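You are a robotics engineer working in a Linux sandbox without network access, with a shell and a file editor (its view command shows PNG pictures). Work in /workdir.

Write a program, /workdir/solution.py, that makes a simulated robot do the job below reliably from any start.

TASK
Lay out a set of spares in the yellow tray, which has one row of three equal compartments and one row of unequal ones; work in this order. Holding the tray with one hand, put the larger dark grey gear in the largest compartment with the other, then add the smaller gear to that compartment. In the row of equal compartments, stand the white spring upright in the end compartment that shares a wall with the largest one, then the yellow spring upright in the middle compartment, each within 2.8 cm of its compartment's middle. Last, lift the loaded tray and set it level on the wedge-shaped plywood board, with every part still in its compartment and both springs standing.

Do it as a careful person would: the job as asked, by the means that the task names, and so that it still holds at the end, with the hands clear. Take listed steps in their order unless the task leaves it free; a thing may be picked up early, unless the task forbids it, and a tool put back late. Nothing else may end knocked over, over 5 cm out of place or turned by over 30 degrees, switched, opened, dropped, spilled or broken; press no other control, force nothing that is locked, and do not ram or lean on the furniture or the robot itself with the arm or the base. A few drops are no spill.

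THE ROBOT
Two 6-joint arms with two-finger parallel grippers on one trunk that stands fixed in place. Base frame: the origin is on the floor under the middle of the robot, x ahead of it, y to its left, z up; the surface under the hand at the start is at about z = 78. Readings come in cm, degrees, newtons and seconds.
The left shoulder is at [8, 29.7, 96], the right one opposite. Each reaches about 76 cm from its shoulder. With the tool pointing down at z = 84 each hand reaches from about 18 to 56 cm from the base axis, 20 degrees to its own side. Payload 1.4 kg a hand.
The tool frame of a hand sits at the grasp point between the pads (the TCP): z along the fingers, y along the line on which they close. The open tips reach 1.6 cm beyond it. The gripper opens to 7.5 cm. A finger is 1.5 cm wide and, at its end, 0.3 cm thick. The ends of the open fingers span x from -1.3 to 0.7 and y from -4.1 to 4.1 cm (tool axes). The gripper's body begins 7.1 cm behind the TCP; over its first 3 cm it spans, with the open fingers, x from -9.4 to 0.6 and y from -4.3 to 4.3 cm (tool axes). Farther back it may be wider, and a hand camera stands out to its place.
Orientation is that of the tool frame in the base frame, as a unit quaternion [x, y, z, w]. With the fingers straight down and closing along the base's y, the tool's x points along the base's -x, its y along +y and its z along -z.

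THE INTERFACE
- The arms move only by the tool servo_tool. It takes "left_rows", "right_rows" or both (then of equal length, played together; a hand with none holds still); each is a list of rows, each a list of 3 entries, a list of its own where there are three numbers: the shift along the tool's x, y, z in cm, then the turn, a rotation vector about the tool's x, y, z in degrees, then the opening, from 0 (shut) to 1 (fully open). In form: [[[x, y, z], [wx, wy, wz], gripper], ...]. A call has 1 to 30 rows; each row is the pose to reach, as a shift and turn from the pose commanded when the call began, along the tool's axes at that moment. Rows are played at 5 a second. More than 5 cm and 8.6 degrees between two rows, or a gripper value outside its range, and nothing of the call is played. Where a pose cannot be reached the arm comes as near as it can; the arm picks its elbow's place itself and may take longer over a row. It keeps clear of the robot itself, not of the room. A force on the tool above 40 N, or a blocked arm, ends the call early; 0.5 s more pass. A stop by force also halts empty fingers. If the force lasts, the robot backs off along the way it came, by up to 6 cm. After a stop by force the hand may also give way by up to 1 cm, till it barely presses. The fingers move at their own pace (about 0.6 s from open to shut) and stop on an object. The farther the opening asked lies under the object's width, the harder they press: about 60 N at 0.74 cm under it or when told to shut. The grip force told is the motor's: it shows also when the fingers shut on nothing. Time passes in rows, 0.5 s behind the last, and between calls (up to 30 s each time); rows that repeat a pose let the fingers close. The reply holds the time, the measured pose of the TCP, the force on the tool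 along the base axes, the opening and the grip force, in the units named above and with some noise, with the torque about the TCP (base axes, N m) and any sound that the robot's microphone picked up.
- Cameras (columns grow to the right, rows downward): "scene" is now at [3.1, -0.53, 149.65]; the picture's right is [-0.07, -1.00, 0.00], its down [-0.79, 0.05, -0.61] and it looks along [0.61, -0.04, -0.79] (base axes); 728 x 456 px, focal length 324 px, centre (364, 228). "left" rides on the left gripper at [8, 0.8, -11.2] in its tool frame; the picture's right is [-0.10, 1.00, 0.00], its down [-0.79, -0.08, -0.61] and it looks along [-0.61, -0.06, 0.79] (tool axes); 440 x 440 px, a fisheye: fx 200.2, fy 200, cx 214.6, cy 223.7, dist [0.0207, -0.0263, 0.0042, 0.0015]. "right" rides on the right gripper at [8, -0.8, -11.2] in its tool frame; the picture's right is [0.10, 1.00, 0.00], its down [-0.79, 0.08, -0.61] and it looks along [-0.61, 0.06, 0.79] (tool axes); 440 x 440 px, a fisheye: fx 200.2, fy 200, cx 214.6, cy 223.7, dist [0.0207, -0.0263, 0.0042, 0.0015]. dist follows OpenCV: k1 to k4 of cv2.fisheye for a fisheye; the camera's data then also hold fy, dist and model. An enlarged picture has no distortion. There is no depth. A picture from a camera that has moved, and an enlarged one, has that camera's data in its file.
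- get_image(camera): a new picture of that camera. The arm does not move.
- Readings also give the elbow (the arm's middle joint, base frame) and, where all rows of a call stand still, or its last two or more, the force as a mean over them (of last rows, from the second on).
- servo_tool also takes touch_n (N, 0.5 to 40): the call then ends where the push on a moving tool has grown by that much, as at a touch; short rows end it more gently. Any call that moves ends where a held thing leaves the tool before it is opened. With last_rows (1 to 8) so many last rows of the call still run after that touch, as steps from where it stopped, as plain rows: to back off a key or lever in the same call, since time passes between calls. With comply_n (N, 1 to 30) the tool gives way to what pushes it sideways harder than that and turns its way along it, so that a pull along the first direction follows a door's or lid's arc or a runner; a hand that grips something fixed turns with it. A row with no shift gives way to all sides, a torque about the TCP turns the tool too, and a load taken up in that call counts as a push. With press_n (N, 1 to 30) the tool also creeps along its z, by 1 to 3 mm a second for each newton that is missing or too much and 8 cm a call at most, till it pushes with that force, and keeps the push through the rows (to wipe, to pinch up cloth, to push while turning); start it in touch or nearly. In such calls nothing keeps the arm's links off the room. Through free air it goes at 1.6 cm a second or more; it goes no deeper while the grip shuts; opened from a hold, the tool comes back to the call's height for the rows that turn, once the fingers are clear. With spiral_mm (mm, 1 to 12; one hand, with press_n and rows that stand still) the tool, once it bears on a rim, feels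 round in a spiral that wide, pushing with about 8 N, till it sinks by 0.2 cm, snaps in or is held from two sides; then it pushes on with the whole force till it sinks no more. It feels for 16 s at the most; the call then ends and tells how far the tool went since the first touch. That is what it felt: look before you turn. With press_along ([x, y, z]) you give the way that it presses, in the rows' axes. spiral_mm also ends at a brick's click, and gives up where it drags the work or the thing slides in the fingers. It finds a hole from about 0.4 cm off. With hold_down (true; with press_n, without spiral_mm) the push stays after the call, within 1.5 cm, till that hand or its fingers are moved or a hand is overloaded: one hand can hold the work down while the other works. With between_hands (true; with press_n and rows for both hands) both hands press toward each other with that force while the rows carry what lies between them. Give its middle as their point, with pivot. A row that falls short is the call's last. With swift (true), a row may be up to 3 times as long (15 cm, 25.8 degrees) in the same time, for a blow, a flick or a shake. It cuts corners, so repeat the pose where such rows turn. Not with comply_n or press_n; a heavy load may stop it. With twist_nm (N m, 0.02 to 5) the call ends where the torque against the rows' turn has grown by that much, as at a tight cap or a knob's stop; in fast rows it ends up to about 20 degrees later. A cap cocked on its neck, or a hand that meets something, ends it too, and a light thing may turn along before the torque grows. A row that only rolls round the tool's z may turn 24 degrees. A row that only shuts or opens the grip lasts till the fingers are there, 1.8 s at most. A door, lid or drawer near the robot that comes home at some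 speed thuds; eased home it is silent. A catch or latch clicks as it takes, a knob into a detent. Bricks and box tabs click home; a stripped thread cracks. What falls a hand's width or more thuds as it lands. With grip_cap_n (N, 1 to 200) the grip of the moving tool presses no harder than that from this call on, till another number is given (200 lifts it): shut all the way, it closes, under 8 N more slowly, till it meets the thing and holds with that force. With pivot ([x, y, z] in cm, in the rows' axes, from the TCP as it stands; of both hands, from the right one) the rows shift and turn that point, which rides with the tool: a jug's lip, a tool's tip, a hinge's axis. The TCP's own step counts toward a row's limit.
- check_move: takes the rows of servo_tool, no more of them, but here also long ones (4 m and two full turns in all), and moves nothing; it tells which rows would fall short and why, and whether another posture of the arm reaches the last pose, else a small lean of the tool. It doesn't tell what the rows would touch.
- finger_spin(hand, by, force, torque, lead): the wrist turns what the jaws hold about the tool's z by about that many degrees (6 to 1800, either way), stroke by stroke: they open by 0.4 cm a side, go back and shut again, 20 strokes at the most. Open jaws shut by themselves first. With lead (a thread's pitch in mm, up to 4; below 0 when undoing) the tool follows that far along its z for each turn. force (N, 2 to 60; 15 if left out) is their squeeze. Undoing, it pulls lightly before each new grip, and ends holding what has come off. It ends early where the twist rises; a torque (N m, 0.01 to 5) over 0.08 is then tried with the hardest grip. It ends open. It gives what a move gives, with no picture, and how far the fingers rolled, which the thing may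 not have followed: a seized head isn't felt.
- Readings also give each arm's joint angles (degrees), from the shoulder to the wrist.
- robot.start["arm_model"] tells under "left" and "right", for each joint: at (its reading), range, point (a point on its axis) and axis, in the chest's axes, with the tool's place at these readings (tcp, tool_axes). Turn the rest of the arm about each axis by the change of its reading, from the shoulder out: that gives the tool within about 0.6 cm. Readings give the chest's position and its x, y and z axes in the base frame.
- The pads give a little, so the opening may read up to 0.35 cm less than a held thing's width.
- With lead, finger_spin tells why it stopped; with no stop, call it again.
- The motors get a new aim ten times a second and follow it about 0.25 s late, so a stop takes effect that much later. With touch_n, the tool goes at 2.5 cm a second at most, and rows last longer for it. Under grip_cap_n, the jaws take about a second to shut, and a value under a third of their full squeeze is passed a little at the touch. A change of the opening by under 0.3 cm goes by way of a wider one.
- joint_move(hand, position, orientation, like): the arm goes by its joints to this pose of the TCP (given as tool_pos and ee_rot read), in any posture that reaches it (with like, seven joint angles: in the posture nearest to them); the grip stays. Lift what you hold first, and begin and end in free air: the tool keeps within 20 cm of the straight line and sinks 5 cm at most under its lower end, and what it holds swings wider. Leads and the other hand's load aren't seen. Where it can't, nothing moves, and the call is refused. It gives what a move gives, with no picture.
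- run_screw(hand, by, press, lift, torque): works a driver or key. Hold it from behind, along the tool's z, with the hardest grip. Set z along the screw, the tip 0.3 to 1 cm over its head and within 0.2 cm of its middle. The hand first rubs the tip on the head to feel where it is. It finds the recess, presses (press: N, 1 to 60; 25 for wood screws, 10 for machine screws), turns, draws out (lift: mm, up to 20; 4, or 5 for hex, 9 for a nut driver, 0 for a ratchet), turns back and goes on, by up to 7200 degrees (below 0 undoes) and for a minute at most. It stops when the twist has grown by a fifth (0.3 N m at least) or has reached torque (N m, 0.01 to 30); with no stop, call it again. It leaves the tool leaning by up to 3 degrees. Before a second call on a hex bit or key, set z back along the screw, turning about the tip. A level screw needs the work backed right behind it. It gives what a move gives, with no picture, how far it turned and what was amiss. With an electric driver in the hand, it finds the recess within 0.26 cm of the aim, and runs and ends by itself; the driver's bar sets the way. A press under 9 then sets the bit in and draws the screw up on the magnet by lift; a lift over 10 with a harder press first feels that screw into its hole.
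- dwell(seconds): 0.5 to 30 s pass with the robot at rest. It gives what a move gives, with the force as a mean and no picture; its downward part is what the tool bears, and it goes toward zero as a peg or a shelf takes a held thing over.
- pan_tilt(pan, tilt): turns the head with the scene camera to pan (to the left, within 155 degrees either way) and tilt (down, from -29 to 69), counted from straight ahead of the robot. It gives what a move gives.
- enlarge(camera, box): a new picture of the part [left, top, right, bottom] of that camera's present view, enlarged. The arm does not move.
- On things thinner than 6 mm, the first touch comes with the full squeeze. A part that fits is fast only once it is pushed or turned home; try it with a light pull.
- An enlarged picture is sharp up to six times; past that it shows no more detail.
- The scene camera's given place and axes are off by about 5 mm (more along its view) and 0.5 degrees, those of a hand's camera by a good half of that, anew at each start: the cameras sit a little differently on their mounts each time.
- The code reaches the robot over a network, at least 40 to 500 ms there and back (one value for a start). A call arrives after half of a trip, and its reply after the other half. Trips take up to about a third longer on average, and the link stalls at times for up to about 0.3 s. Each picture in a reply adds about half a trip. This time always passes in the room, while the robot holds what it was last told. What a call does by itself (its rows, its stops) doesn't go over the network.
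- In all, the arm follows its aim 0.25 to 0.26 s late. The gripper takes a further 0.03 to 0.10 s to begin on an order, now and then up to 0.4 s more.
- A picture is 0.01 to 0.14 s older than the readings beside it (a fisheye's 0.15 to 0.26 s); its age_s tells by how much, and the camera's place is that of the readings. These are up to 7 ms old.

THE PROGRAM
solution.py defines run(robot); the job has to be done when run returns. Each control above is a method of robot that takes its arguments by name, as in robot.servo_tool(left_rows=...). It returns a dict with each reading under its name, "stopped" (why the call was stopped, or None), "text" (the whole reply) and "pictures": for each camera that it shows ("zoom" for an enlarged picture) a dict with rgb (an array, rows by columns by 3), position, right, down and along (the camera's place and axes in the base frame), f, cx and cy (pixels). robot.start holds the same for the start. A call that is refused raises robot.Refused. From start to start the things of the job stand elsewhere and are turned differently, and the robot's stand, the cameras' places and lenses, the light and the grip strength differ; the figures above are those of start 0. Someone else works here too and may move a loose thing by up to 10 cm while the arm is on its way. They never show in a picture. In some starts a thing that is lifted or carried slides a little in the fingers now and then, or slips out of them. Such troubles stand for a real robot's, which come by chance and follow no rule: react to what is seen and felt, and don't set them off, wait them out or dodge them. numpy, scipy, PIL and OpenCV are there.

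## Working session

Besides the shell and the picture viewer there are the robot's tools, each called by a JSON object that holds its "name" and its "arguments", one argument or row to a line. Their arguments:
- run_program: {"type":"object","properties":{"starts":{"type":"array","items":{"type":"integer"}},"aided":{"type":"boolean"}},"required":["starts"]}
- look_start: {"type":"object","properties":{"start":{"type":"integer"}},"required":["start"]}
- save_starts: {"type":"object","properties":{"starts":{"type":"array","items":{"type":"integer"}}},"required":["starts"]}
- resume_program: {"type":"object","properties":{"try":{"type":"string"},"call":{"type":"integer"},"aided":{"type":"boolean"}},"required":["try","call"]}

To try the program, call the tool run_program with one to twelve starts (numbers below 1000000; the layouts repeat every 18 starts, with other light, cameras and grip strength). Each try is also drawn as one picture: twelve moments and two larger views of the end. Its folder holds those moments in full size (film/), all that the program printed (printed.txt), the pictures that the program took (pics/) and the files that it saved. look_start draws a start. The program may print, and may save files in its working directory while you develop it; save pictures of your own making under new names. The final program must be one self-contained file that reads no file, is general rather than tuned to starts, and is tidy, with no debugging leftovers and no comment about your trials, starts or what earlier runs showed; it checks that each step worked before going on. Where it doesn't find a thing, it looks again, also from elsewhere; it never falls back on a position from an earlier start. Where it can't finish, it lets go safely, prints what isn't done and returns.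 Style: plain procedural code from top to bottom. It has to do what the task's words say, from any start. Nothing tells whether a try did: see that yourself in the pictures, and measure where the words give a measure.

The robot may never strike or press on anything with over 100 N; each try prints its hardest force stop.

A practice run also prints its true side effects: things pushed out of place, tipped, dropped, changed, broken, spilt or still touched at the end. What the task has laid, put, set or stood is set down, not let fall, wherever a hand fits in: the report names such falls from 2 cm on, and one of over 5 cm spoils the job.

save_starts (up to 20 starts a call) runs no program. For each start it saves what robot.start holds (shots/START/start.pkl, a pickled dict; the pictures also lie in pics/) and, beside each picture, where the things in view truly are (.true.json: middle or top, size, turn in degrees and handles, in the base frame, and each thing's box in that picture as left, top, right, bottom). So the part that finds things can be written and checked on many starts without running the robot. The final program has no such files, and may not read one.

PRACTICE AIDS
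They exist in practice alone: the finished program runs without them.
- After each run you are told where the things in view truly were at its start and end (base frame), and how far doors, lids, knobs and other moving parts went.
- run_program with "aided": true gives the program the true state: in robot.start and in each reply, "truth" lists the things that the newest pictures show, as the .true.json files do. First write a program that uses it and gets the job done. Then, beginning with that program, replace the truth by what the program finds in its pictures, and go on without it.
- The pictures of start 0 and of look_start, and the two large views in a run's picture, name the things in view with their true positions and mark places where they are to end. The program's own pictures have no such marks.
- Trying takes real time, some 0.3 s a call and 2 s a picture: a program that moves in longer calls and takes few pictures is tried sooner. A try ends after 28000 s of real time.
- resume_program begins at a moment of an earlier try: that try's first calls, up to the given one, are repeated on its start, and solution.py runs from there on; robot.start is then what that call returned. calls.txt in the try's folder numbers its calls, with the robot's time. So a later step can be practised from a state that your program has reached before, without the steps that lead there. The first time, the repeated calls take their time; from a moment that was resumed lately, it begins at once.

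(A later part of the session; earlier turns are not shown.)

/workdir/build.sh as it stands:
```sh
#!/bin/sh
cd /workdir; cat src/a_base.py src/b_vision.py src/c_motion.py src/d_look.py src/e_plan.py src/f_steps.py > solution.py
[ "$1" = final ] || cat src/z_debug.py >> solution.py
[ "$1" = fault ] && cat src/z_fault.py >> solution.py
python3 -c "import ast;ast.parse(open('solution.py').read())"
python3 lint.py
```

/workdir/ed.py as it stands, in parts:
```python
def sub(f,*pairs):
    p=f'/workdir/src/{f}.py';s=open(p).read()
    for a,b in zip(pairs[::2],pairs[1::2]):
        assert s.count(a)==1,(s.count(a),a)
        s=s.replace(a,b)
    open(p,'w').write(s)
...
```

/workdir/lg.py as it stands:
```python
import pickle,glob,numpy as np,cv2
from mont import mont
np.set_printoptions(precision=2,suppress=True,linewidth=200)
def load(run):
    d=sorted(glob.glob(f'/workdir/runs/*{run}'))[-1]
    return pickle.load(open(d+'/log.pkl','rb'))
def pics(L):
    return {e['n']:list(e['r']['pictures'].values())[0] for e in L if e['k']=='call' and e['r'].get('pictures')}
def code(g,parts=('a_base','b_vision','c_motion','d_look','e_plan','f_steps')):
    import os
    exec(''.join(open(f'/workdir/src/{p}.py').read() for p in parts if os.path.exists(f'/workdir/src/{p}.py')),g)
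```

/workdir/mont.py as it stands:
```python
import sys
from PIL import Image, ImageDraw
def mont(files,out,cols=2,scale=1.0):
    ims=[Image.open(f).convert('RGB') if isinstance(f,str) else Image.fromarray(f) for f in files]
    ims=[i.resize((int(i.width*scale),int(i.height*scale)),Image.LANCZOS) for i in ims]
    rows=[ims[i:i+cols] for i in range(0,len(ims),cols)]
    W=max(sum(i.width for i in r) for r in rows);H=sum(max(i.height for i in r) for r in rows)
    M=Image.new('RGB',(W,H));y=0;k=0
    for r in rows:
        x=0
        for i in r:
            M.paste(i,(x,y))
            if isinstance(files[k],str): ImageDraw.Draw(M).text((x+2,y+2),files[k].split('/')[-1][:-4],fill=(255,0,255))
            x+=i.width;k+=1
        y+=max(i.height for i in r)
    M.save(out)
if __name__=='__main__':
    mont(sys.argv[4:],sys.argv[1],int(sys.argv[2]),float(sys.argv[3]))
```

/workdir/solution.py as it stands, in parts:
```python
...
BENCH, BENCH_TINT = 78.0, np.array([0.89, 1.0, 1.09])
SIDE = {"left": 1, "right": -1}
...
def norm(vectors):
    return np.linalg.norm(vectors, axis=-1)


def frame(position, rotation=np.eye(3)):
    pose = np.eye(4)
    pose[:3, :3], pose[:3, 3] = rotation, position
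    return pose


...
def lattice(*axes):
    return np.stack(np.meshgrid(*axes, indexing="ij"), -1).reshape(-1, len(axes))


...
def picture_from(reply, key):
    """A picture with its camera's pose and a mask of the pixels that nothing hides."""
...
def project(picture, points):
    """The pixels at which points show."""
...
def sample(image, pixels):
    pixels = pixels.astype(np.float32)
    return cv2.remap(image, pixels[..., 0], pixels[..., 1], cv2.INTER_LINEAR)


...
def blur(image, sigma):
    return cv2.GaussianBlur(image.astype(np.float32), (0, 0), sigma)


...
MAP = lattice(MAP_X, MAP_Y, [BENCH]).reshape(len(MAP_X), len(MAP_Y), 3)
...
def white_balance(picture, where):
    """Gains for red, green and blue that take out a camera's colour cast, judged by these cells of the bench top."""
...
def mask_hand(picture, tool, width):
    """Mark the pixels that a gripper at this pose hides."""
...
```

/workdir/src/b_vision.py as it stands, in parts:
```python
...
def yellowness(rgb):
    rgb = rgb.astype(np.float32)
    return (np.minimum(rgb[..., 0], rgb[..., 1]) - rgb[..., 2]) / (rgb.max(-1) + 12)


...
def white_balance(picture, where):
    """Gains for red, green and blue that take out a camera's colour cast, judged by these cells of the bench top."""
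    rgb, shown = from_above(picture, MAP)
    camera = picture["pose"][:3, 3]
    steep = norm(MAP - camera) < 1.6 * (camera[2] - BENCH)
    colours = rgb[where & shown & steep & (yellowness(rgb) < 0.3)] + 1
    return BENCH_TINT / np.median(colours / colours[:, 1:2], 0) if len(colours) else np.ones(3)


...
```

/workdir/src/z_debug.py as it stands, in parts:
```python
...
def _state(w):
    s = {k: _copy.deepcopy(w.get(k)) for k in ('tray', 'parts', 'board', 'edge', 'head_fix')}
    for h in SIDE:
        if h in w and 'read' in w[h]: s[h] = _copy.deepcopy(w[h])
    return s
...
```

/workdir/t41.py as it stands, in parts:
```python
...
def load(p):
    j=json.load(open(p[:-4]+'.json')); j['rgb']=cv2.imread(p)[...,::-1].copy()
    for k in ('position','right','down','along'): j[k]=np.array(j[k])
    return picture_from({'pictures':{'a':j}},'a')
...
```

{"name": "save_starts", "arguments": {
  "starts": [220,221,222,223,224,225,226,227,228,229,230,231,232,233,234,235,236,237,238,239]
}}

```text
shots/220: start.pkl, pics/000_scene.true.json, pics/000_right.true.json, pics/000_left.true.json
shots/221: start.pkl, pics/000_scene.true.json, pics/000_right.true.json, pics/000_left.true.json
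shots/222: start.pkl, pics/000_scene.true.json, pics/000_right.true.json, pics/000_left.true.json
shots/223: start.pkl, pics/000_scene.true.json, pics/000_right.true.json, pics/000_left.true.json
shots/224: start.pkl, pics/000_scene.true.json, pics/000_right.true.json, pics/000_left.true.json
shots/225: start.pkl, pics/000_scene.true.json, pics/000_right.true.json, pics/000_left.true.json
shots/226: start.pkl, pics/000_scene.true.json, pics/000_right.true.json, pics/000_left.true.json
shots/227: start.pkl, pics/000_scene.true.json, pics/000_right.true.json, pics/000_left.true.json
shots/228: start.pkl, pics/000_scene.true.json, pics/000_right.true.json, pics/000_left.true.json
shots/229: start.pkl, pics/000_scene.true.json, pics/000_right.true.json, pics/000_left.true.json
shots/230: start.pkl, pics/000_scene.true.json, pics/000_right.true.json, pics/000_left.true.json
shots/231: start.pkl, pics/000_scene.true.json, pics/000_right.true.json, pics/000_left.true.json
shots/232: start.pkl, pics/000_scene.true.json, pics/000_right.true.json, pics/000_left.true.json
shots/233: start.pkl, pics/000_scene.true.json, pics/000_right.true.json, pics/000_left.true.json
shots/234: start.pkl, pics/000_scene.true.json, pics/000_right.true.json, pics/000_left.true.json
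shots/235: start.pkl, pics/000_scene.true.json, pics/000_right.true.json, pics/000_left.true.json
shots/236: start.pkl, pics/000_scene.true.json, pics/000_right.true.json, pics/000_left.true.json
shots/237: start.pkl, pics/000_scene.true.json, pics/000_right.true.json, pics/000_left.true.json
shots/238: start.pkl, pics/000_scene.true.json, pics/000_right.true.json, pics/000_left.true.json
shots/239: start.pkl, pics/000_scene.true.json, pics/000_right.true.json, pics/000_left.true.json
```

```bash
cd /workdir && cat > t42.py <<'EOF'
import pickle,glob
from solution import *
R={}
for s in range(100,240):
    st=pickle.load(open(f'shots/{s}/start.pkl','rb'))
    for cam in ('scene','left','right'):
        p=picture_from(st,cam)
        for h in SIDE: mask_hand(p,frame(st[f'{h}_tool_pos'],Rotation.from_quat(st[f'{h}_ee_rot']).as_matrix()),7.5)
        g=white_balance(p,abs(MAP[...,0]-54)<8)
        pts=lattice(np.arange(46,62,.5),np.arange(-60,60,.5),[BENCH]);c=p['pose'][:3,3];pts=pts[norm(pts-c)<1.6*(c[2]-BENCH)]
        if not len(pts): continue
        px=project(p,pts)[None];ok=sample(p['clear'],px)[0]>0
        grey=p['rgb'][...,1].astype(np.float32);v=sample(grey,px)[0][ok]
        if len(v)<200: continue
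        hf=abs(grey-blur(grey,.8));noise=np.median(sample(hf,px.round())[0][ok])/np.median(v)
        sharp=np.percentile(hf,99)/np.percentile(abs(blur(grey,1.5)-blur(grey,3)),99)
        R[s,cam]=(1/g[0],1/g[2],g[2]/g[0],1/np.sqrt(g[0]*g[2]),np.median(v),noise*100,sharp)
for cam in ('scene','left','right'):
    k=np.array([s for s,c in R if c==cam]);a=np.array([R[s,cam] for s in k]);print(cam,len(k))
    for i,n in enumerate(['r','b','r/b','magenta','bright','noise%','sharp']):
        o=np.argsort(a[:,i]);print('  ',n,'med %.2f'%np.median(a[:,i]),'low',*[f'{k[j]}:{a[j,i]:.2f}' for j in o[:3]],'high',*[f'{k[j]}:{a[j,i]:.2f}' for j in o[:-4:-1]])
EOF
python3 t42.py
```

```text
scene 140
   r med 1.02 low 235:0.92 194:0.92 160:0.93 high 166:1.15 138:1.14 170:1.12
   b med 0.99 low 170:0.90 138:0.92 180:0.92 high 194:1.09 191:1.08 117:1.08
   r/b med 1.03 low 194:0.85 235:0.88 191:0.88 high 170:1.25 138:1.25 166:1.22
   magenta med 1.01 low 119:0.96 160:0.97 123:0.97 high 154:1.05 165:1.04 166:1.04
   bright med 153.85 low 217:115.19 146:118.73 127:120.69 high 119:239.25 208:221.23 170:220.91
   noise% med 0.89 low 170:0.31 134:0.39 133:0.40 high 179:1.45 190:1.43 188:1.37
   sharp med 1.43 low 123:0.89 186:0.90 220:0.91 high 205:2.08 157:2.08 182:2.07
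left 140
   r med 1.01 low 184:0.90 218:0.91 167:0.92 high 202:1.16 210:1.12 124:1.10
   b med 1.01 low 202:0.90 210:0.92 183:0.92 high 167:1.10 102:1.08 184:1.08
   r/b med 1.00 low 167:0.83 184:0.84 218:0.87 high 202:1.28 210:1.22 124:1.19
   magenta med 1.00 low 171:0.98 162:0.98 218:0.98 high 139:1.04 115:1.03 102:1.03
   bright med 157.12 low 206:122.96 130:123.19 141:123.87 high 210:254.58 221:213.47 175:213.41
   noise% med 0.66 low 210:0.15 221:0.33 176:0.38 high 234:1.25 130:1.15 108:1.15
   sharp med 0.75 low 223:0.40 154:0.40 205:0.40 high 198:1.45 230:1.40 129:1.39
right 140
   r med 1.02 low 210:0.93 232:0.93 111:0.95 high 129:1.12 201:1.11 180:1.10
   b med 1.00 low 183:0.91 201:0.92 199:0.92 high 194:1.07 191:1.07 102:1.07
   r/b med 1.01 low 232:0.88 194:0.89 210:0.91 high 201:1.20 180:1.19 129:1.17
   magenta med 1.01 low 199:0.97 210:0.98 114:0.98 high 165:1.04 191:1.04 139:1.03
   bright med 164.81 low 141:119.39 150:120.84 219:124.43 high 125:240.43 126:227.40 239:222.93
   noise% med 0.53 low 222:0.31 233:0.34 125:0.34 high 154:1.11 226:1.02 160:0.99
   sharp med 0.77 low 118:0.41 151:0.41 200:0.42 high 148:1.50 209:1.42 102:1.40
```

```bash
cd /workdir && python3 mont.py v/a.png 3 0.8 shots/210/pics/000_left.png shots/125/pics/000_right.png shots/119/pics/000_scene.png shots/202/pics/000_left.png shots/154/pics/000_left.png shots/170/pics/000_scene.png
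```

```text
(no output)
```

View /workdir/v/a.png

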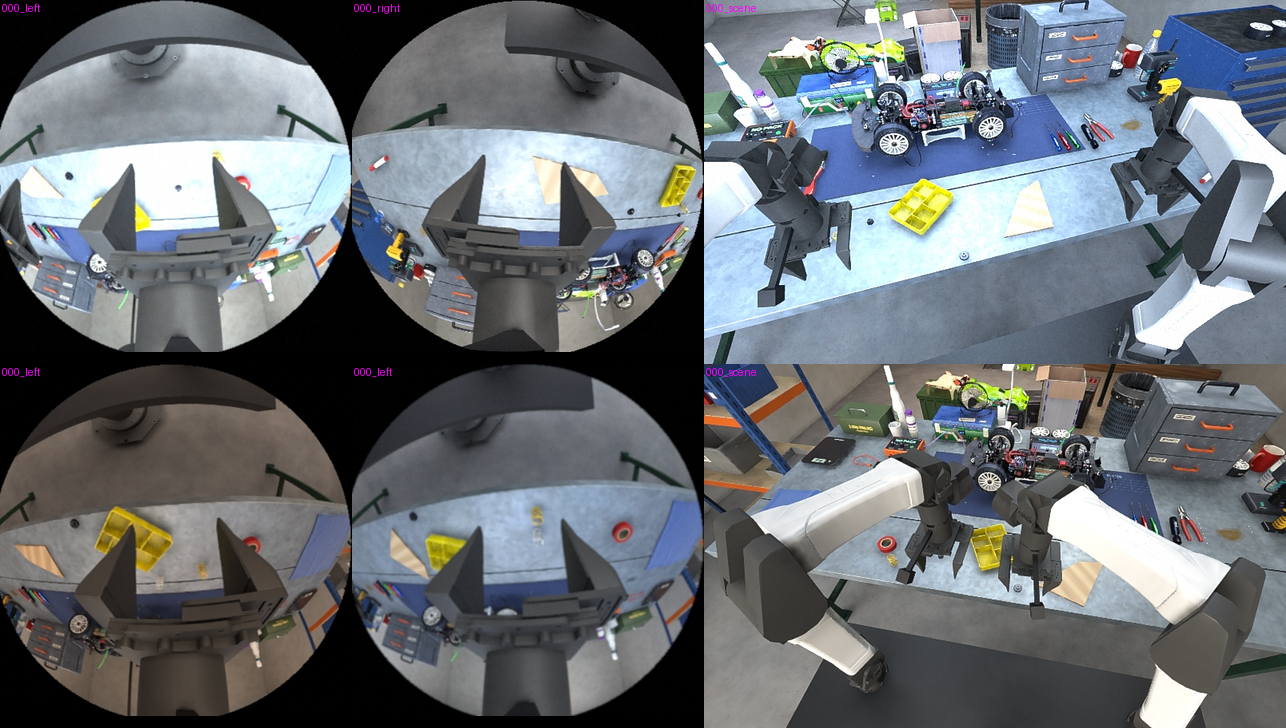

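```bash
cd /workdir && python3 - <<'EOF'
from ed import *
sub('b_vision','colours = rgb[where & shown & steep & (yellowness(rgb) < 0.3)] + 1','colours = rgb[where & shown & steep & (yellowness(rgb) < 0.3) & (rgb.max(-1) < 245)] + 1')
sub('z_debug',"'edge', 'head_fix')","'edge', 'head_fix', 'gains')")
EOF
./build.sh; df -h . | tail -1
```

```text
/dev/vda        252G   11G   71G  14% /
```

{"name": "run_program", "arguments": {
  "starts": [210,119,125,170,202,194,123,154,123457],
  "aided": true
}}

```text
start 210: the program ran to its end; ended at 395 s after 213 calls; force stops 0; side effects: none; picture: runs/033_start210/film.png
truly, at the start (base frame, cm): pinion gear middle [44.5, -16.6, 78.7], turned -11.0 degrees; parts tray middle [59.4, -3.2, 79.5], turned 23.0 degrees; parts tray large compartment top [64.2, -4.7, 78.2], turned 23.0 degrees; pinion gear middle [50.7, 14.8, 78.7], turned -104.0 degrees; shock spring middle [50.8, 19.2, 80.2], turned -149.0 degrees; parts tray top [59.4, -3.2, 78.4], turned 23.0 degrees; shock spring middle [40.9, 24.2, 80.2], turned -63.0 degrees; plywood offcut middle [46.3, -35.8, 78.4], turned -178.0 degrees; insulating tape middle [51.0, 32.2, 78.9], turned -90.0 degrees
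truly, at the end (base frame, cm): pinion gear middle [46.5, -29.3, 79.9], turned -32.0 degrees; parts tray middle [45.6, -35.8, 80.3], turned 110.0 degrees; parts tray large compartment top [47.3, -31.0, 79.0], turned 110.0 degrees; pinion gear middle [48.1, -33.2, 79.9], turned 136.0 degrees; shock spring middle [40.7, -32.0, 81.4], turned 167.0 degrees; parts tray top [45.6, -35.8, 79.2], turned 110.0 degrees; shock spring middle [42.7, -37.1, 81.4], turned -116.0 degrees; plywood offcut middle [46.3, -35.8, 78.4], turned -178.0 degrees
truly, parts that move: motor fan rotor turns from 0 (shut) to 360 (open) degrees: 0 at the start, 0 to 0 on the way, 0 at the end; rear left body pad turns from -12 (shut) to 12 (open) degrees: -0 at the start, -0 to -0 on the way, -0 at the end; rear left wheel hub turns from 0 (shut) to 360 (open) degrees: 0 at the start, 0 to 0 on the way, 0 at the end; front left steering knuckle turns from -18 (shut) to 18 (open) degrees: 0 at the start, 0 to 0 on the way, 0 at the end; front left body pad turns from -12 (shut) to 12 (open) degrees: -0 at the start, -0 to -0 on the way, -0 at the end; front left wheel hub turns from 0 (shut) to 360 (open) degrees: -0 at the start, -0 to -0 on the way, -0 at the end; left battery strap turns from 0 (shut) to 100 (open) degrees: -0 at the start, -0 to -0 on the way, -0 at the end
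Done: the loaded tray stands on the board.

start 119: the program ran to its end; ended at 421 s after 226 calls; force stops 0; side effects: none; picture: runs/033_start119/film.png
truly, at the start (base frame, cm): pinion gear middle [39.7, -4.1, 78.7], turned -92.0 degrees; parts tray middle [59.0, 5.0, 79.5], turned -46.0 degrees; parts tray large compartment top [59.4, 0.0, 78.2], turned -46.0 degrees; pinion gear middle [57.9, 20.7, 78.7], turned -25.0 degrees; shock spring middle [54.7, 32.4, 80.2], turned 20.0 degrees; parts tray top [59.0, 5.0, 78.4], turned -46.0 degrees; shock spring middle [53.1, 28.2, 80.2], turned -140.0 degrees; plywood offcut middle [49.6, -28.1, 78.4], turned -119.0 degrees; insulating tape middle [51.0, 42.4, 78.9], turned -90.0 degrees
truly, at the end (base frame, cm): pinion gear middle [45.7, -22.9, 79.9], turned -79.0 degrees; parts tray middle [49.4, -28.5, 80.3], turned 151.0 degrees; parts tray large compartment top [47.5, -23.8, 79.0], turned 151.0 degrees; pinion gear middle [49.5, -25.1, 79.9], turned -45.0 degrees; shock spring middle [43.2, -28.9, 81.4], turned -16.0 degrees; parts tray top [49.4, -28.5, 79.2], turned 151.0 degrees; shock spring middle [47.4, -31.3, 81.4], turned -135.0 degrees; plywood offcut middle [49.6, -28.1, 78.4], turned -119.0 degrees
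truly, parts that move: front left steering knuckle turns from -18 (shut) to 18 (open) degrees: 0 at the start, 0 to 0 on the way, 0 at the end; motor fan rotor turns from 0 (shut) to 360 (open) degrees: 0 at the start, 0 to 0 on the way, 0 at the end; front left wheel hub turns from 0 (shut) to 360 (open) degrees: -0 at the start, -0 to -0 on the way, -0 at the end; rear left wheel hub turns from 0 (shut) to 360 (open) degrees: 0 at the start, 0 to 0 on the way, 0 at the end; front left body pad turns from -12 (shut) to 12 (open) degrees: -0 at the start, -0 to -0 on the way, -0 at the end; rear left body pad turns from -12 (shut) to 12 (open) degrees: -0 at the start, -0 to -0 on the way, -0 at the end
Done: the loaded tray stands on the board.

start 125: the program ran to its end; ended at 420 s after 207 calls; force stops 0; side effects: none; picture: runs/033_start125/film.png
truly, at the start (base frame, cm): pinion gear middle [55.4, -1.4, 78.7], turned -86.0 degrees; parts tray middle [43.0, 16.0, 79.5], turned 5.0 degrees; parts tray large compartment top [47.2, 13.1, 78.2], turned 5.0 degrees; pinion gear middle [59.3, 34.4, 78.7], turned -153.0 degrees; shock spring middle [55.1, 35.2, 80.2], turned 31.0 degrees; parts tray top [43.0, 16.0, 78.4], turned 5.0 degrees; shock spring middle [53.4, 30.4, 80.2], turned 48.0 degrees; plywood offcut middle [46.6, -26.3, 78.4], turned -7.0 degrees; insulating tape middle [46.0, 45.1, 78.9], turned -90.0 degrees
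truly, at the end (base frame, cm): pinion gear middle [46.7, -19.8, 79.9], turned -110.0 degrees; parts tray middle [47.0, -26.4, 80.3], turned 121.0 degrees; parts tray large compartment top [47.7, -21.4, 79.0], turned 121.0 degrees; pinion gear middle [49.1, -23.6, 79.9], turned 155.0 degrees; shock spring middle [41.9, -23.9, 81.4], turned -37.0 degrees; parts tray top [47.0, -26.4, 79.2], turned 121.0 degrees; shock spring middle [44.3, -28.3, 81.4], turned 3.0 degrees; plywood offcut middle [46.6, -26.3, 78.4], turned -7.0 degrees; insulating tape middle [46.0, 45.1, 78.9], turned -90.0 degrees; marker pen middle [42.0, -88.0, 78.9], turned -70.0 degrees
truly, parts that move: front left wheel hub turns from 0 (shut) to 360 (open) degrees: -0 at the start, -0 to -0 on the way, -0 at the end; front left steering knuckle turns from -18 (shut) to 18 (open) degrees: 0 at the start, 0 to 0 on the way, 0 at the end; motor fan rotor turns from 0 (shut) to 360 (open) degrees: 0 at the start, 0 to 0 on the way, 0 at the end; rear left wheel hub turns from 0 (shut) to 360 (open) degrees: 0 at the start, 0 to 0 on the way, 0 at the end; rear left body pad turns from -12 (shut) to 12 (open) degrees: -0 at the start, -0 to -0 on the way, -0 at the end; front left body pad turns from -12 (shut) to 12 (open) degrees: -0 at the start, -0 to -0 on the way, -0 at the end; left battery strap turns from 0 (shut) to 100 (open) degrees: -0 at the start, -0 to -0 on the way, -0 at the end
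Done: the loaded tray stands on the board.

start 170: the program ran to its end; ended at 338 s after 178 calls; force stops 0; side effects: none; picture: runs/033_start170/film.png
truly, at the start (base frame, cm): pinion gear middle [37.4, -0.7, 78.7], turned 151.0 degrees; parts tray middle [51.2, 10.2, 79.5], turned -153.0 degrees; parts tray large compartment top [46.3, 11.2, 78.2], turned -153.0 degrees; pinion gear middle [44.8, 27.1, 78.7], turned 115.0 degrees; shock spring middle [45.4, 31.5, 80.2], turned 16.0 degrees; parts tray top [51.2, 10.2, 78.4], turned -153.0 degrees; shock spring middle [39.4, 41.8, 80.2], turned -63.0 degrees; plywood offcut middle [43.3, -20.2, 78.4], turned -135.0 degrees; insulating tape middle [46.0, 47.2, 78.9], turned -90.0 degrees
truly, at the end (base frame, cm): pinion gear middle [38.3, -15.4, 79.9], turned -172.0 degrees; parts tray middle [42.4, -20.4, 80.3], turned 160.0 degrees; parts tray large compartment top [39.8, -16.1, 79.0], turned 160.0 degrees; pinion gear middle [41.8, -17.3, 79.9], turned 57.0 degrees; shock spring middle [36.4, -21.6, 81.4], turned 24.0 degrees; parts tray top [42.4, -20.4, 79.2], turned 160.0 degrees; shock spring middle [40.8, -23.4, 81.4], turned -87.0 degrees; plywood offcut middle [43.3, -20.2, 78.4], turned -135.0 degrees; insulating tape middle [46.0, 47.2, 78.9], turned -90.0 degrees; marker pen middle [42.0, -88.0, 78.9], turned -70.0 degrees
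truly, parts that move: rear left body pad turns from -12 (shut) to 12 (open) degrees: -0 at the start, -0 to -0 on the way, -0 at the end; front left steering knuckle turns from -18 (shut) to 18 (open) degrees: 0 at the start, 0 to 0 on the way, 0 at the end; motor fan rotor turns from 0 (shut) to 360 (open) degrees: 0 at the start, 0 to 0 on the way, 0 at the end; rear left wheel hub turns from 0 (shut) to 360 (open) degrees: 0 at the start, 0 to 0 on the way, 0 at the end; front left wheel hub turns from 0 (shut) to 360 (open) degrees: -0 at the start, -0 to -0 on the way, -0 at the end; front left body pad turns from -12 (shut) to 12 (open) degrees: -0 at the start, -0 to -0 on the way, -0 at the end; left battery strap turns from 0 (shut) to 100 (open) degrees: -0 at the start, -0 to -0 on the way, -0 at the end
Done: the loaded tray stands on the board.

start 202: the program ran to its end; ended at 340 s after 190 calls; force stops 0; side effects: none; picture: runs/033_start202/film.png
truly, at the start (base frame, cm): pinion gear middle [39.4, -0.5, 78.7], turned -77.0 degrees; parts tray middle [45.8, 14.6, 79.5], turned 52.0 degrees; parts tray large compartment top [50.7, 15.7, 78.2], turned 52.0 degrees; pinion gear middle [44.9, 38.0, 78.7], turned 27.0 degrees; shock spring middle [60.8, 19.8, 80.2], turned -148.0 degrees; parts tray top [45.8, 14.6, 78.4], turned 52.0 degrees; shock spring middle [57.4, 32.4, 80.2], turned -112.0 degrees; plywood offcut middle [49.0, -24.0, 78.4], turned 152.0 degrees; insulating tape middle [51.0, 46.3, 78.9], turned -90.0 degrees
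truly, at the end (base frame, cm): pinion gear middle [52.5, -18.6, 79.9], turned -156.0 degrees; parts tray middle [48.5, -23.5, 80.3], turned 80.0 degrees; parts tray large compartment top [52.4, -20.2, 79.0], turned 80.0 degrees; pinion gear middle [51.6, -22.7, 79.9], turned -95.0 degrees; shock spring middle [46.1, -18.1, 81.4], turned 170.0 degrees; parts tray top [48.5, -23.5, 79.2], turned 80.0 degrees; shock spring middle [45.2, -23.2, 81.4], turned 154.0 degrees; plywood offcut middle [49.0, -24.0, 78.4], turned 152.0 degrees; insulating tape middle [51.0, 46.3, 78.9], turned -90.0 degrees
truly, parts that move: front left steering knuckle turns from -18 (shut) to 18 (open) degrees: 0 at the start, 0 to 0 on the way, 0 at the end; rear left body pad turns from -12 (shut) to 12 (open) degrees: -0 at the start, -0 to -0 on the way, -0 at the end; motor fan rotor turns from 0 (shut) to 360 (open) degrees: 0 at the start, 0 to 0 on the way, 0 at the end; front left wheel hub turns from 0 (shut) to 360 (open) degrees: -0 at the start, -0 to -0 on the way, -0 at the end; front left body pad turns from -12 (shut) to 12 (open) degrees: -0 at the start, -0 to -0 on the way, -0 at the end; rear left wheel hub turns from 0 (shut) to 360 (open) degrees: 0 at the start, 0 to 0 on the way, 0 at the end
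Done: the loaded tray stands on the board.

start 194: the program ran to its end; ended at 378 s after 203 calls; force stops 0; side effects: none; picture: runs/033_start194/film.png
truly, at the start (base frame, cm): pinion gear middle [46.0, -7.6, 78.7], turned -90.0 degrees; parts tray middle [52.1, 4.0, 79.5], turned 18.0 degrees; parts tray large compartment top [56.8, 2.2, 78.2], turned 18.0 degrees; pinion gear middle [54.2, 33.6, 78.7], turned -26.0 degrees; shock spring middle [61.1, 32.5, 80.2], turned -100.0 degrees; parts tray top [52.1, 4.0, 78.4], turned 18.0 degrees; shock spring middle [45.9, 17.7, 80.2], turned -136.0 degrees; plywood offcut middle [43.0, -33.2, 78.4], turned 1.0 degrees; insulating tape middle [51.0, 42.6, 78.9], turned -90.0 degrees
truly, at the end (base frame, cm): pinion gear middle [42.5, -26.6, 79.9], turned -100.0 degrees; parts tray middle [43.6, -32.8, 80.3], turned 129.0 degrees; parts tray large compartment top [43.6, -27.7, 79.0], turned 129.0 degrees; pinion gear middle [45.3, -29.7, 79.9], turned -87.0 degrees; shock spring middle [38.2, -31.2, 81.4], turned -157.0 degrees; parts tray top [43.6, -32.8, 79.2], turned 129.0 degrees; shock spring middle [41.1, -34.9, 81.4], turned -155.0 degrees; plywood offcut middle [43.0, -33.2, 78.4], turned 1.0 degrees
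truly, parts that move: front left steering knuckle turns from -18 (shut) to 18 (open) degrees: 0 at the start, 0 to 0 on the way, 0 at the end; motor fan rotor turns from 0 (shut) to 360 (open) degrees: 0 at the start, 0 to 0 on the way, 0 at the end; front left wheel hub turns from 0 (shut) to 360 (open) degrees: -0 at the start, -0 to -0 on the way, -0 at the end; rear left wheel hub turns from 0 (shut) to 360 (open) degrees: 0 at the start, 0 to 0 on the way, 0 at the end; front left body pad turns from -12 (shut) to 12 (open) degrees: -0 at the start, -0 to -0 on the way, -0 at the end; rear left body pad turns from -12 (shut) to 12 (open) degrees: -0 at the start, -0 to -0 on the way, -0 at the end
Done: the loaded tray stands on the board.

start 123: the program ran to its end; ended at 436 s after 255 calls; force stops 0; side effects: none; picture: runs/033_start123/film.png
truly, at the start (base frame, cm): pinion gear middle [60.9, -17.6, 78.7], turned 7.0 degrees; parts tray middle [56.5, -3.1, 79.5], turned -129.0 degrees; parts tray large compartment top [51.6, -4.1, 78.2], turned -129.0 degrees; pinion gear middle [47.7, 18.2, 78.7], turned -117.0 degrees; shock spring middle [62.5, 28.2, 80.2], turned -32.0 degrees; parts tray top [56.5, -3.1, 78.4], turned -129.0 degrees; shock spring middle [47.2, 23.3, 80.2], turned -99.0 degrees; plywood offcut middle [57.9, -37.0, 78.4], turned -95.0 degrees; insulating tape middle [56.0, 32.3, 78.9], turned -90.0 degrees
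truly, at the end (base frame, cm): pinion gear middle [64.2, -36.3, 79.9], turned -72.0 degrees; parts tray middle [57.9, -37.7, 80.3], turned 39.0 degrees; parts tray large compartment top [63.0, -37.7, 79.0], turned 39.0 degrees; pinion gear middle [61.0, -39.0, 79.9], turned 101.0 degrees; shock spring middle [59.7, -31.9, 81.4], turned -151.0 degrees; parts tray top [57.9, -37.7, 79.2], turned 39.0 degrees; shock spring middle [55.9, -34.9, 81.4], turned 144.0 degrees; plywood offcut middle [57.9, -37.0, 78.4], turned -95.0 degrees
truly, parts that move: left battery strap turns from 0 (shut) to 100 (open) degrees: -0 at the start, -0 to -0 on the way, -0 at the end; rear left wheel hub turns from 0 (shut) to 360 (open) degrees: 0 at the start, 0 to 0 on the way, 0 at the end; rear left body pad turns from -12 (shut) to 12 (open) degrees: -0 at the start, -0 to -0 on the way, -0 at the end; motor fan rotor turns from 0 (shut) to 360 (open) degrees: 0 at the start, 0 to 0 on the way, 0 at the end; front left wheel hub turns from 0 (shut) to 360 (open) degrees: -0 at the start, -0 to -0 on the way, -0 at the end; front left steering knuckle turns from -18 (shut) to 18 (open) degrees: 0 at the start, 0 to 0 on the way, 0 at the end
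Looking again, as the tray is not where it should be.
Done: the loaded tray stands on the board.

start 154: the program ran to its end; ended at 310 s after 172 calls; force stops 0; side effects: none; picture: runs/033_start154/film.png
truly, at the start (base frame, cm): pinion gear middle [34.6, 0.8, 78.7], turned -52.0 degrees; parts tray middle [49.5, 8.8, 79.5], turned 70.0 degrees; parts tray large compartment top [53.9, 11.3, 78.2], turned 70.0 degrees; pinion gear middle [56.0, 52.2, 78.7], turned -161.0 degrees; shock spring middle [44.3, 33.4, 80.2], turned 63.0 degrees; parts tray top [49.5, 8.8, 78.4], turned 70.0 degrees; shock spring middle [38.2, 33.5, 80.2], turned -30.0 degrees; plywood offcut middle [50.4, -12.9, 78.4], turned -70.0 degrees; insulating tape middle [46.0, 57.8, 78.9], turned -90.0 degrees
truly, at the end (base frame, cm): pinion gear middle [55.1, -13.0, 79.9], turned -44.0 degrees; parts tray middle [50.5, -13.5, 80.3], turned 60.0 degrees; parts tray large compartment top [55.2, -11.7, 79.0], turned 60.0 degrees; pinion gear middle [54.1, -9.9, 79.9], turned 144.0 degrees; shock spring middle [50.2, -7.5, 81.4], turned 96.0 degrees; parts tray top [50.5, -13.5, 79.2], turned 60.0 degrees; shock spring middle [47.6, -12.1, 81.4], turned -140.0 degrees; plywood offcut middle [50.4, -12.9, 78.4], turned -70.0 degrees; insulating tape middle [46.0, 57.8, 78.9], turned -90.0 degrees; marker pen middle [42.0, -83.0, 78.9], turned -70.0 degrees
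truly, parts that move: motor fan rotor turns from 0 (shut) to 360 (open) degrees: 0 at the start, 0 to 0 on the way, 0 at the end; front left steering knuckle turns from -18 (shut) to 18 (open) degrees: 0 at the start, 0 to 0 on the way, 0 at the end; rear left body pad turns from -12 (shut) to 12 (open) degrees: -0 at the start, -0 to -0 on the way, -0 at the end; front left wheel hub turns from 0 (shut) to 360 (open) degrees: -0 at the start, -0 to -0 on the way, -0 at the end; front left body pad turns from -12 (shut) to 12 (open) degrees: -0 at the start, -0 to -0 on the way, -0 at the end; rear left wheel hub turns from 0 (shut) to 360 (open) degrees: 0 at the start, 0 to 0 on the way, 0 at the end
Done: the loaded tray stands on the board.

start 123457: the program ran to its end; ended at 367 s after 206 calls; force stops 0; side effects: none; picture: runs/033_start123457/film.png
truly, at the start (base frame, cm): pinion gear middle [60.4, -15.5, 78.7], turned 126.0 degrees; parts tray middle [60.0, 4.8, 79.5], turned 179.0 degrees; parts tray large compartment top [56.1, 8.0, 78.2], turned 179.0 degrees; pinion gear middle [44.4, 14.9, 78.7], turned -58.0 degrees; shock spring middle [54.2, 15.1, 80.2], turned -55.0 degrees; parts tray top [60.0, 4.8, 78.4], turned 179.0 degrees; shock spring middle [48.9, 16.2, 80.2], turned 133.0 degrees; plywood offcut middle [55.0, -31.9, 78.4], turned 3.0 degrees; insulating tape middle [52.1, 38.0, 78.9], turned -90.0 degrees
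truly, at the end (base frame, cm): pinion gear middle [54.1, -25.3, 79.9], turned 117.0 degrees; parts tray middle [55.4, -31.7, 80.3], turned 130.0 degrees; parts tray large compartment top [55.3, -26.7, 79.0], turned 130.0 degrees; pinion gear middle [57.7, -28.3, 79.9], turned -62.0 degrees; shock spring middle [49.6, -29.9, 81.4], turned -70.0 degrees; parts tray top [55.4, -31.7, 79.2], turned 130.0 degrees; shock spring middle [52.8, -33.6, 81.4], turned 119.0 degrees; plywood offcut middle [55.0, -31.9, 78.4], turned 3.0 degrees
truly, parts that move: rear left body pad turns from -12 (shut) to 12 (open) degrees: -0 at the start, -0 to -0 on the way, -0 at the end; motor fan rotor turns from 0 (shut) to 360 (open) degrees: 0 at the start, 0 to 0 on the way, 0 at the end; front left wheel hub turns from 0 (shut) to 360 (open) degrees: -0 at the start, -0 to -0 on the way, -0 at the end; front left steering knuckle turns from -18 (shut) to 18 (open) degrees: 0 at the start, 0 to 0 on the way, 0 at the end; left battery strap turns from 0 (shut) to 100 (open) degrees: -0 at the start, -0 to -0 on the way, -0 at the end; rear left wheel hub turns from 0 (shut) to 360 (open) degrees: 0 at the start, 0 to 0 on the way, 0 at the end
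Done: the loaded tray stands on the board.
```

```bash
cd /workdir && python3 rep.py 033; python3 - <<'EOF'
import pickle,glob,numpy as np
for d in sorted(glob.glob('runs/033_*')):
    L=pickle.load(open(d+'/log.pkl','rb'));w=L[-1]['world']
    e=next(e for e in L if e['k']=='out' and e['name']=='survey')
    print(d[9:],w['gains'].round(2),w['left']['gains'].round(2),w['right']['gains'].round(2),len(e['state']['parts']),[round(float(x['r'][1]),2) for x in L if x['k']=='out' and x['name']=='fingertip_offset'])
EOF
```

```text
119 | Tr@23 94 85 w0.12 89 88 88 88 88 88 72 95 Tl@49 92 69 94 70 w0.12 78 84 92 94 84 83 89 91 Ll@84 91 noreg noreg 88 w2.54 > 87 Hr@103 93 94 w0.23 76 Ll@113 96 95 w2.54 > 69 89 Sl@131 97 94 w1.79 > 86 84 Wl@152 91 85 w2.03 > 82 100 Yl@172 99 100 w2.26 > 79 70 Tr@189 102 94 w0.12 94 94 96 97 93 93 85 83 88 |
   => L(6.0,-3.1) S(1.6,-3.0) a(5.2,3.4) b(0.4,3.4) T(0.4,0.0,z2.3,t0)
123 | Tr@21 88 76 w0.24 63 65 62 63 60 66 65 81 Lr@45 97 94 w2.54 > 98 Ll@62 98 95 w2.57 > 97 Hr@83 21 64 88 !89:the tray is not where it should be') | Tr@97 94 85 w0.12 88 87 87 88 88 89 94 Hr@120 96 75 w0.24 65 Ll@127 97 95 w2.57 > 72 89 Sl@148 97 94 w1.80 > 85 72 Wl@169 92 89 w2.30 > 78 100 Yl@192 100 100 w2.28 > 99 77 Tr@209 88 72 90 74 w0.24 63 63 62 62 60 69 67 69 69 66 93 |
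   => L(5.8,-2.9) S(1.6,-3.0) a(5.0,3.4) b(0.2,3.4) T(0.7,0.1,z2.3,t0)
125 | Tl@23 92 81 w0.11 83 82 81 83 89 88 88 92 Ll@49 96 95 w2.56 > 86 Hr@72 92 89 97 91 95 91 w0.22 70 Ll@94 84 87 w2.56 > 72 87 Sl@112 0 0 w1.76 > 88 81 Wl@133 96 84 w2.16 > 85 100 Yl@153 100 100 w2.16 > 94 76 Tr@170 101 92 w0.11 90 97 96 98 97 97 99 95 100 |
   => L(5.8,-3.1) S(1.3,-3.2) a(-0.2,3.3) b(4.8,3.1) T(0.4,-0.1,z2.3,t0)
154 | Ll@23 94 91 w2.53 > 77 Hr@43 101 94 w0.22 60 Ll@53 88 91 w2.56 > 74 95 Sl@71 95 89 w1.79 > 73 42 Wl@92 96 95 w2.02 > 87 99 Yl@115 100 100 w2.25 > 83 72 Tr@136 102 86 w0.22 62 53 62 68 56 61 61 90 |
   => L(2.7,-3.7) S(4.9,-1.3) a(5.0,3.3) b(-0.2,3.2) T(0.6,-0.1,z2.3,t0)
170 | Tl@23 83 68 w0.14 70 71 71 71 70 69 78 Hr@48 103 95 w0.22 72 Ll@60 97 noreg 91 w2.53 > 88 63 Sl@82 97 96 w1.75 > 90 74 Wl@103 94 95 w2.21 > 87 99 Yl@123 99 86 w2.28 > 95 75 Tl@144 94 71 w0.22 57 59 58 58 58 53 53 60 102 |
   => L(5.6,-3.3) S(1.6,-2.7) a(5.2,3.2) b(0.5,3.4) T(0.8,-0.5,z2.3,t0)
194 | Tl@23 94 86 w0.12 90 78 90 90 90 89 72 94 Ll@50 93 92 w2.52 > 86 Hr@67 90 91 w0.24 71 Ll@78 86 78 w2.56 > 72 98 Sl@96 88 89 w1.76 > 86 81 Wl@117 90 88 w2.00 > 86 100 Yl@137 99 94 99 96 w2.00 > 81 78 Tr@164 87 90 w0.24 65 49 53 62 67 60 62 56 56 99 |
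   => L(5.5,-3.0) S(1.3,-3.3) a(4.6,3.2) b(-0.1,3.3) T(0.6,0.4,z2.3,t0)
202 | Tl@21 88 87 w0.11 87 86 87 86 86 89 89 91 Ll@49 75 63 w2.55 > 65 Hr@66 99 91 w0.23 74 Ll@76 85 84 w2.55 > 74 98 Sl@94 93 94 w1.79 > 84 81 Wl@115 89 86 w2.01 > 80 99 Yl@135 99 100 w2.01 > 74 75 Tr@152 97 92 w0.11 96 86 88 98 100 95 96 79 105 |
   => L(5.5,-3.1) S(1.3,-2.9) a(4.9,3.3) b(-0.3,3.3) T(0.7,-0.2,z2.3,t0)
210 | Tr@23 94 75 w0.23 70 69 71 70 69 69 67 82 Ll@47 98 96 w2.57 > 92 Hr@73 87 81 w0.23 74 Ll@83 80 85 w2.57 > 67 99 Sl@101 97 96 w1.76 > 91 89 Wl@130 71 66 w2.26 > 85 100 Yl@153 100 100 w2.03 > 97 77 Tr@173 97 87 w0.12 90 90 90 92 92 96 92 95 94 101 |
   => L(5.8,-3.1) S(1.6,-3.2) a(5.2,3.3) b(-0.2,3.2) T(0.7,-0.0,z2.3,t0)
123457 | Tl@23 83 64 86 69 w0.13 79 79 80 80 80 79 78 82 Lr@58 85 83 w2.59 > 90 Hr@78 95 94 w0.23 74 Ll@85 88 68 w2.57 > 76 89 Sl@103 95 92 w1.75 > 81 79 Wl@124 91 77 w2.30 > 80 100 Yl@148 100 100 w2.29 > 78 76 Tr@167 103 97 w0.11 99 89 99 99 98 99 97 95 101 |
   => L(5.7,-3.1) S(1.1,-3.9) a(5.1,3.3) b(0.2,3.2) T(0.4,0.2,z2.3,t0)
start119 [1.05 1.   0.97] [1.02 1.   0.96] [1.01 1.   0.96] 4 [0.87, 0.89]
start123 [1.05 1.   1.01] [0.99 1.   1.01] [1.06 1.   0.97] 4 [0.86, 0.86]
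start123457 [0.96 1.   1.01] [0.8  1.   1.09] [1.   1.   0.98] 4 [0.86, 0.94]
start125 [0.96 1.   1.01] [1.   1.   0.98] [0.99 1.   1.  ] 4 [0.9, 0.91]
start154 [0.98 1.   0.95] [1.01 1.   0.95] [0.98 1.   0.96] 4 [0.86, 0.89]
start170 [0.97 1.   1.04] [1.01 1.   1.01] [0.98 1.   1.03] 4 [0.9, 0.91]
start194 [1.09 1.   0.91] [1.04 1.   0.95] [1.07 1.   0.92] 4 [0.92, 0.92]
start202 [0.98 1.   1.04] [0.88 1.   1.09] [0.99 1.   1.03] 4 [0.88, 0.9]
start210 [1.01 1.   0.98] [1.03 1.   0.98] [1.1  1.   0.93] 4 [0.86, 0.94]
```

```bash
cd /workdir && ./build.sh final && grep -nE "pickle|truth|open\(|_LOG|debug" solution.py; awk 'length>120' solution.py; md5sum solution.py
```

```text
50d1841bbd82f89f01b8731256423008  solution.py
```

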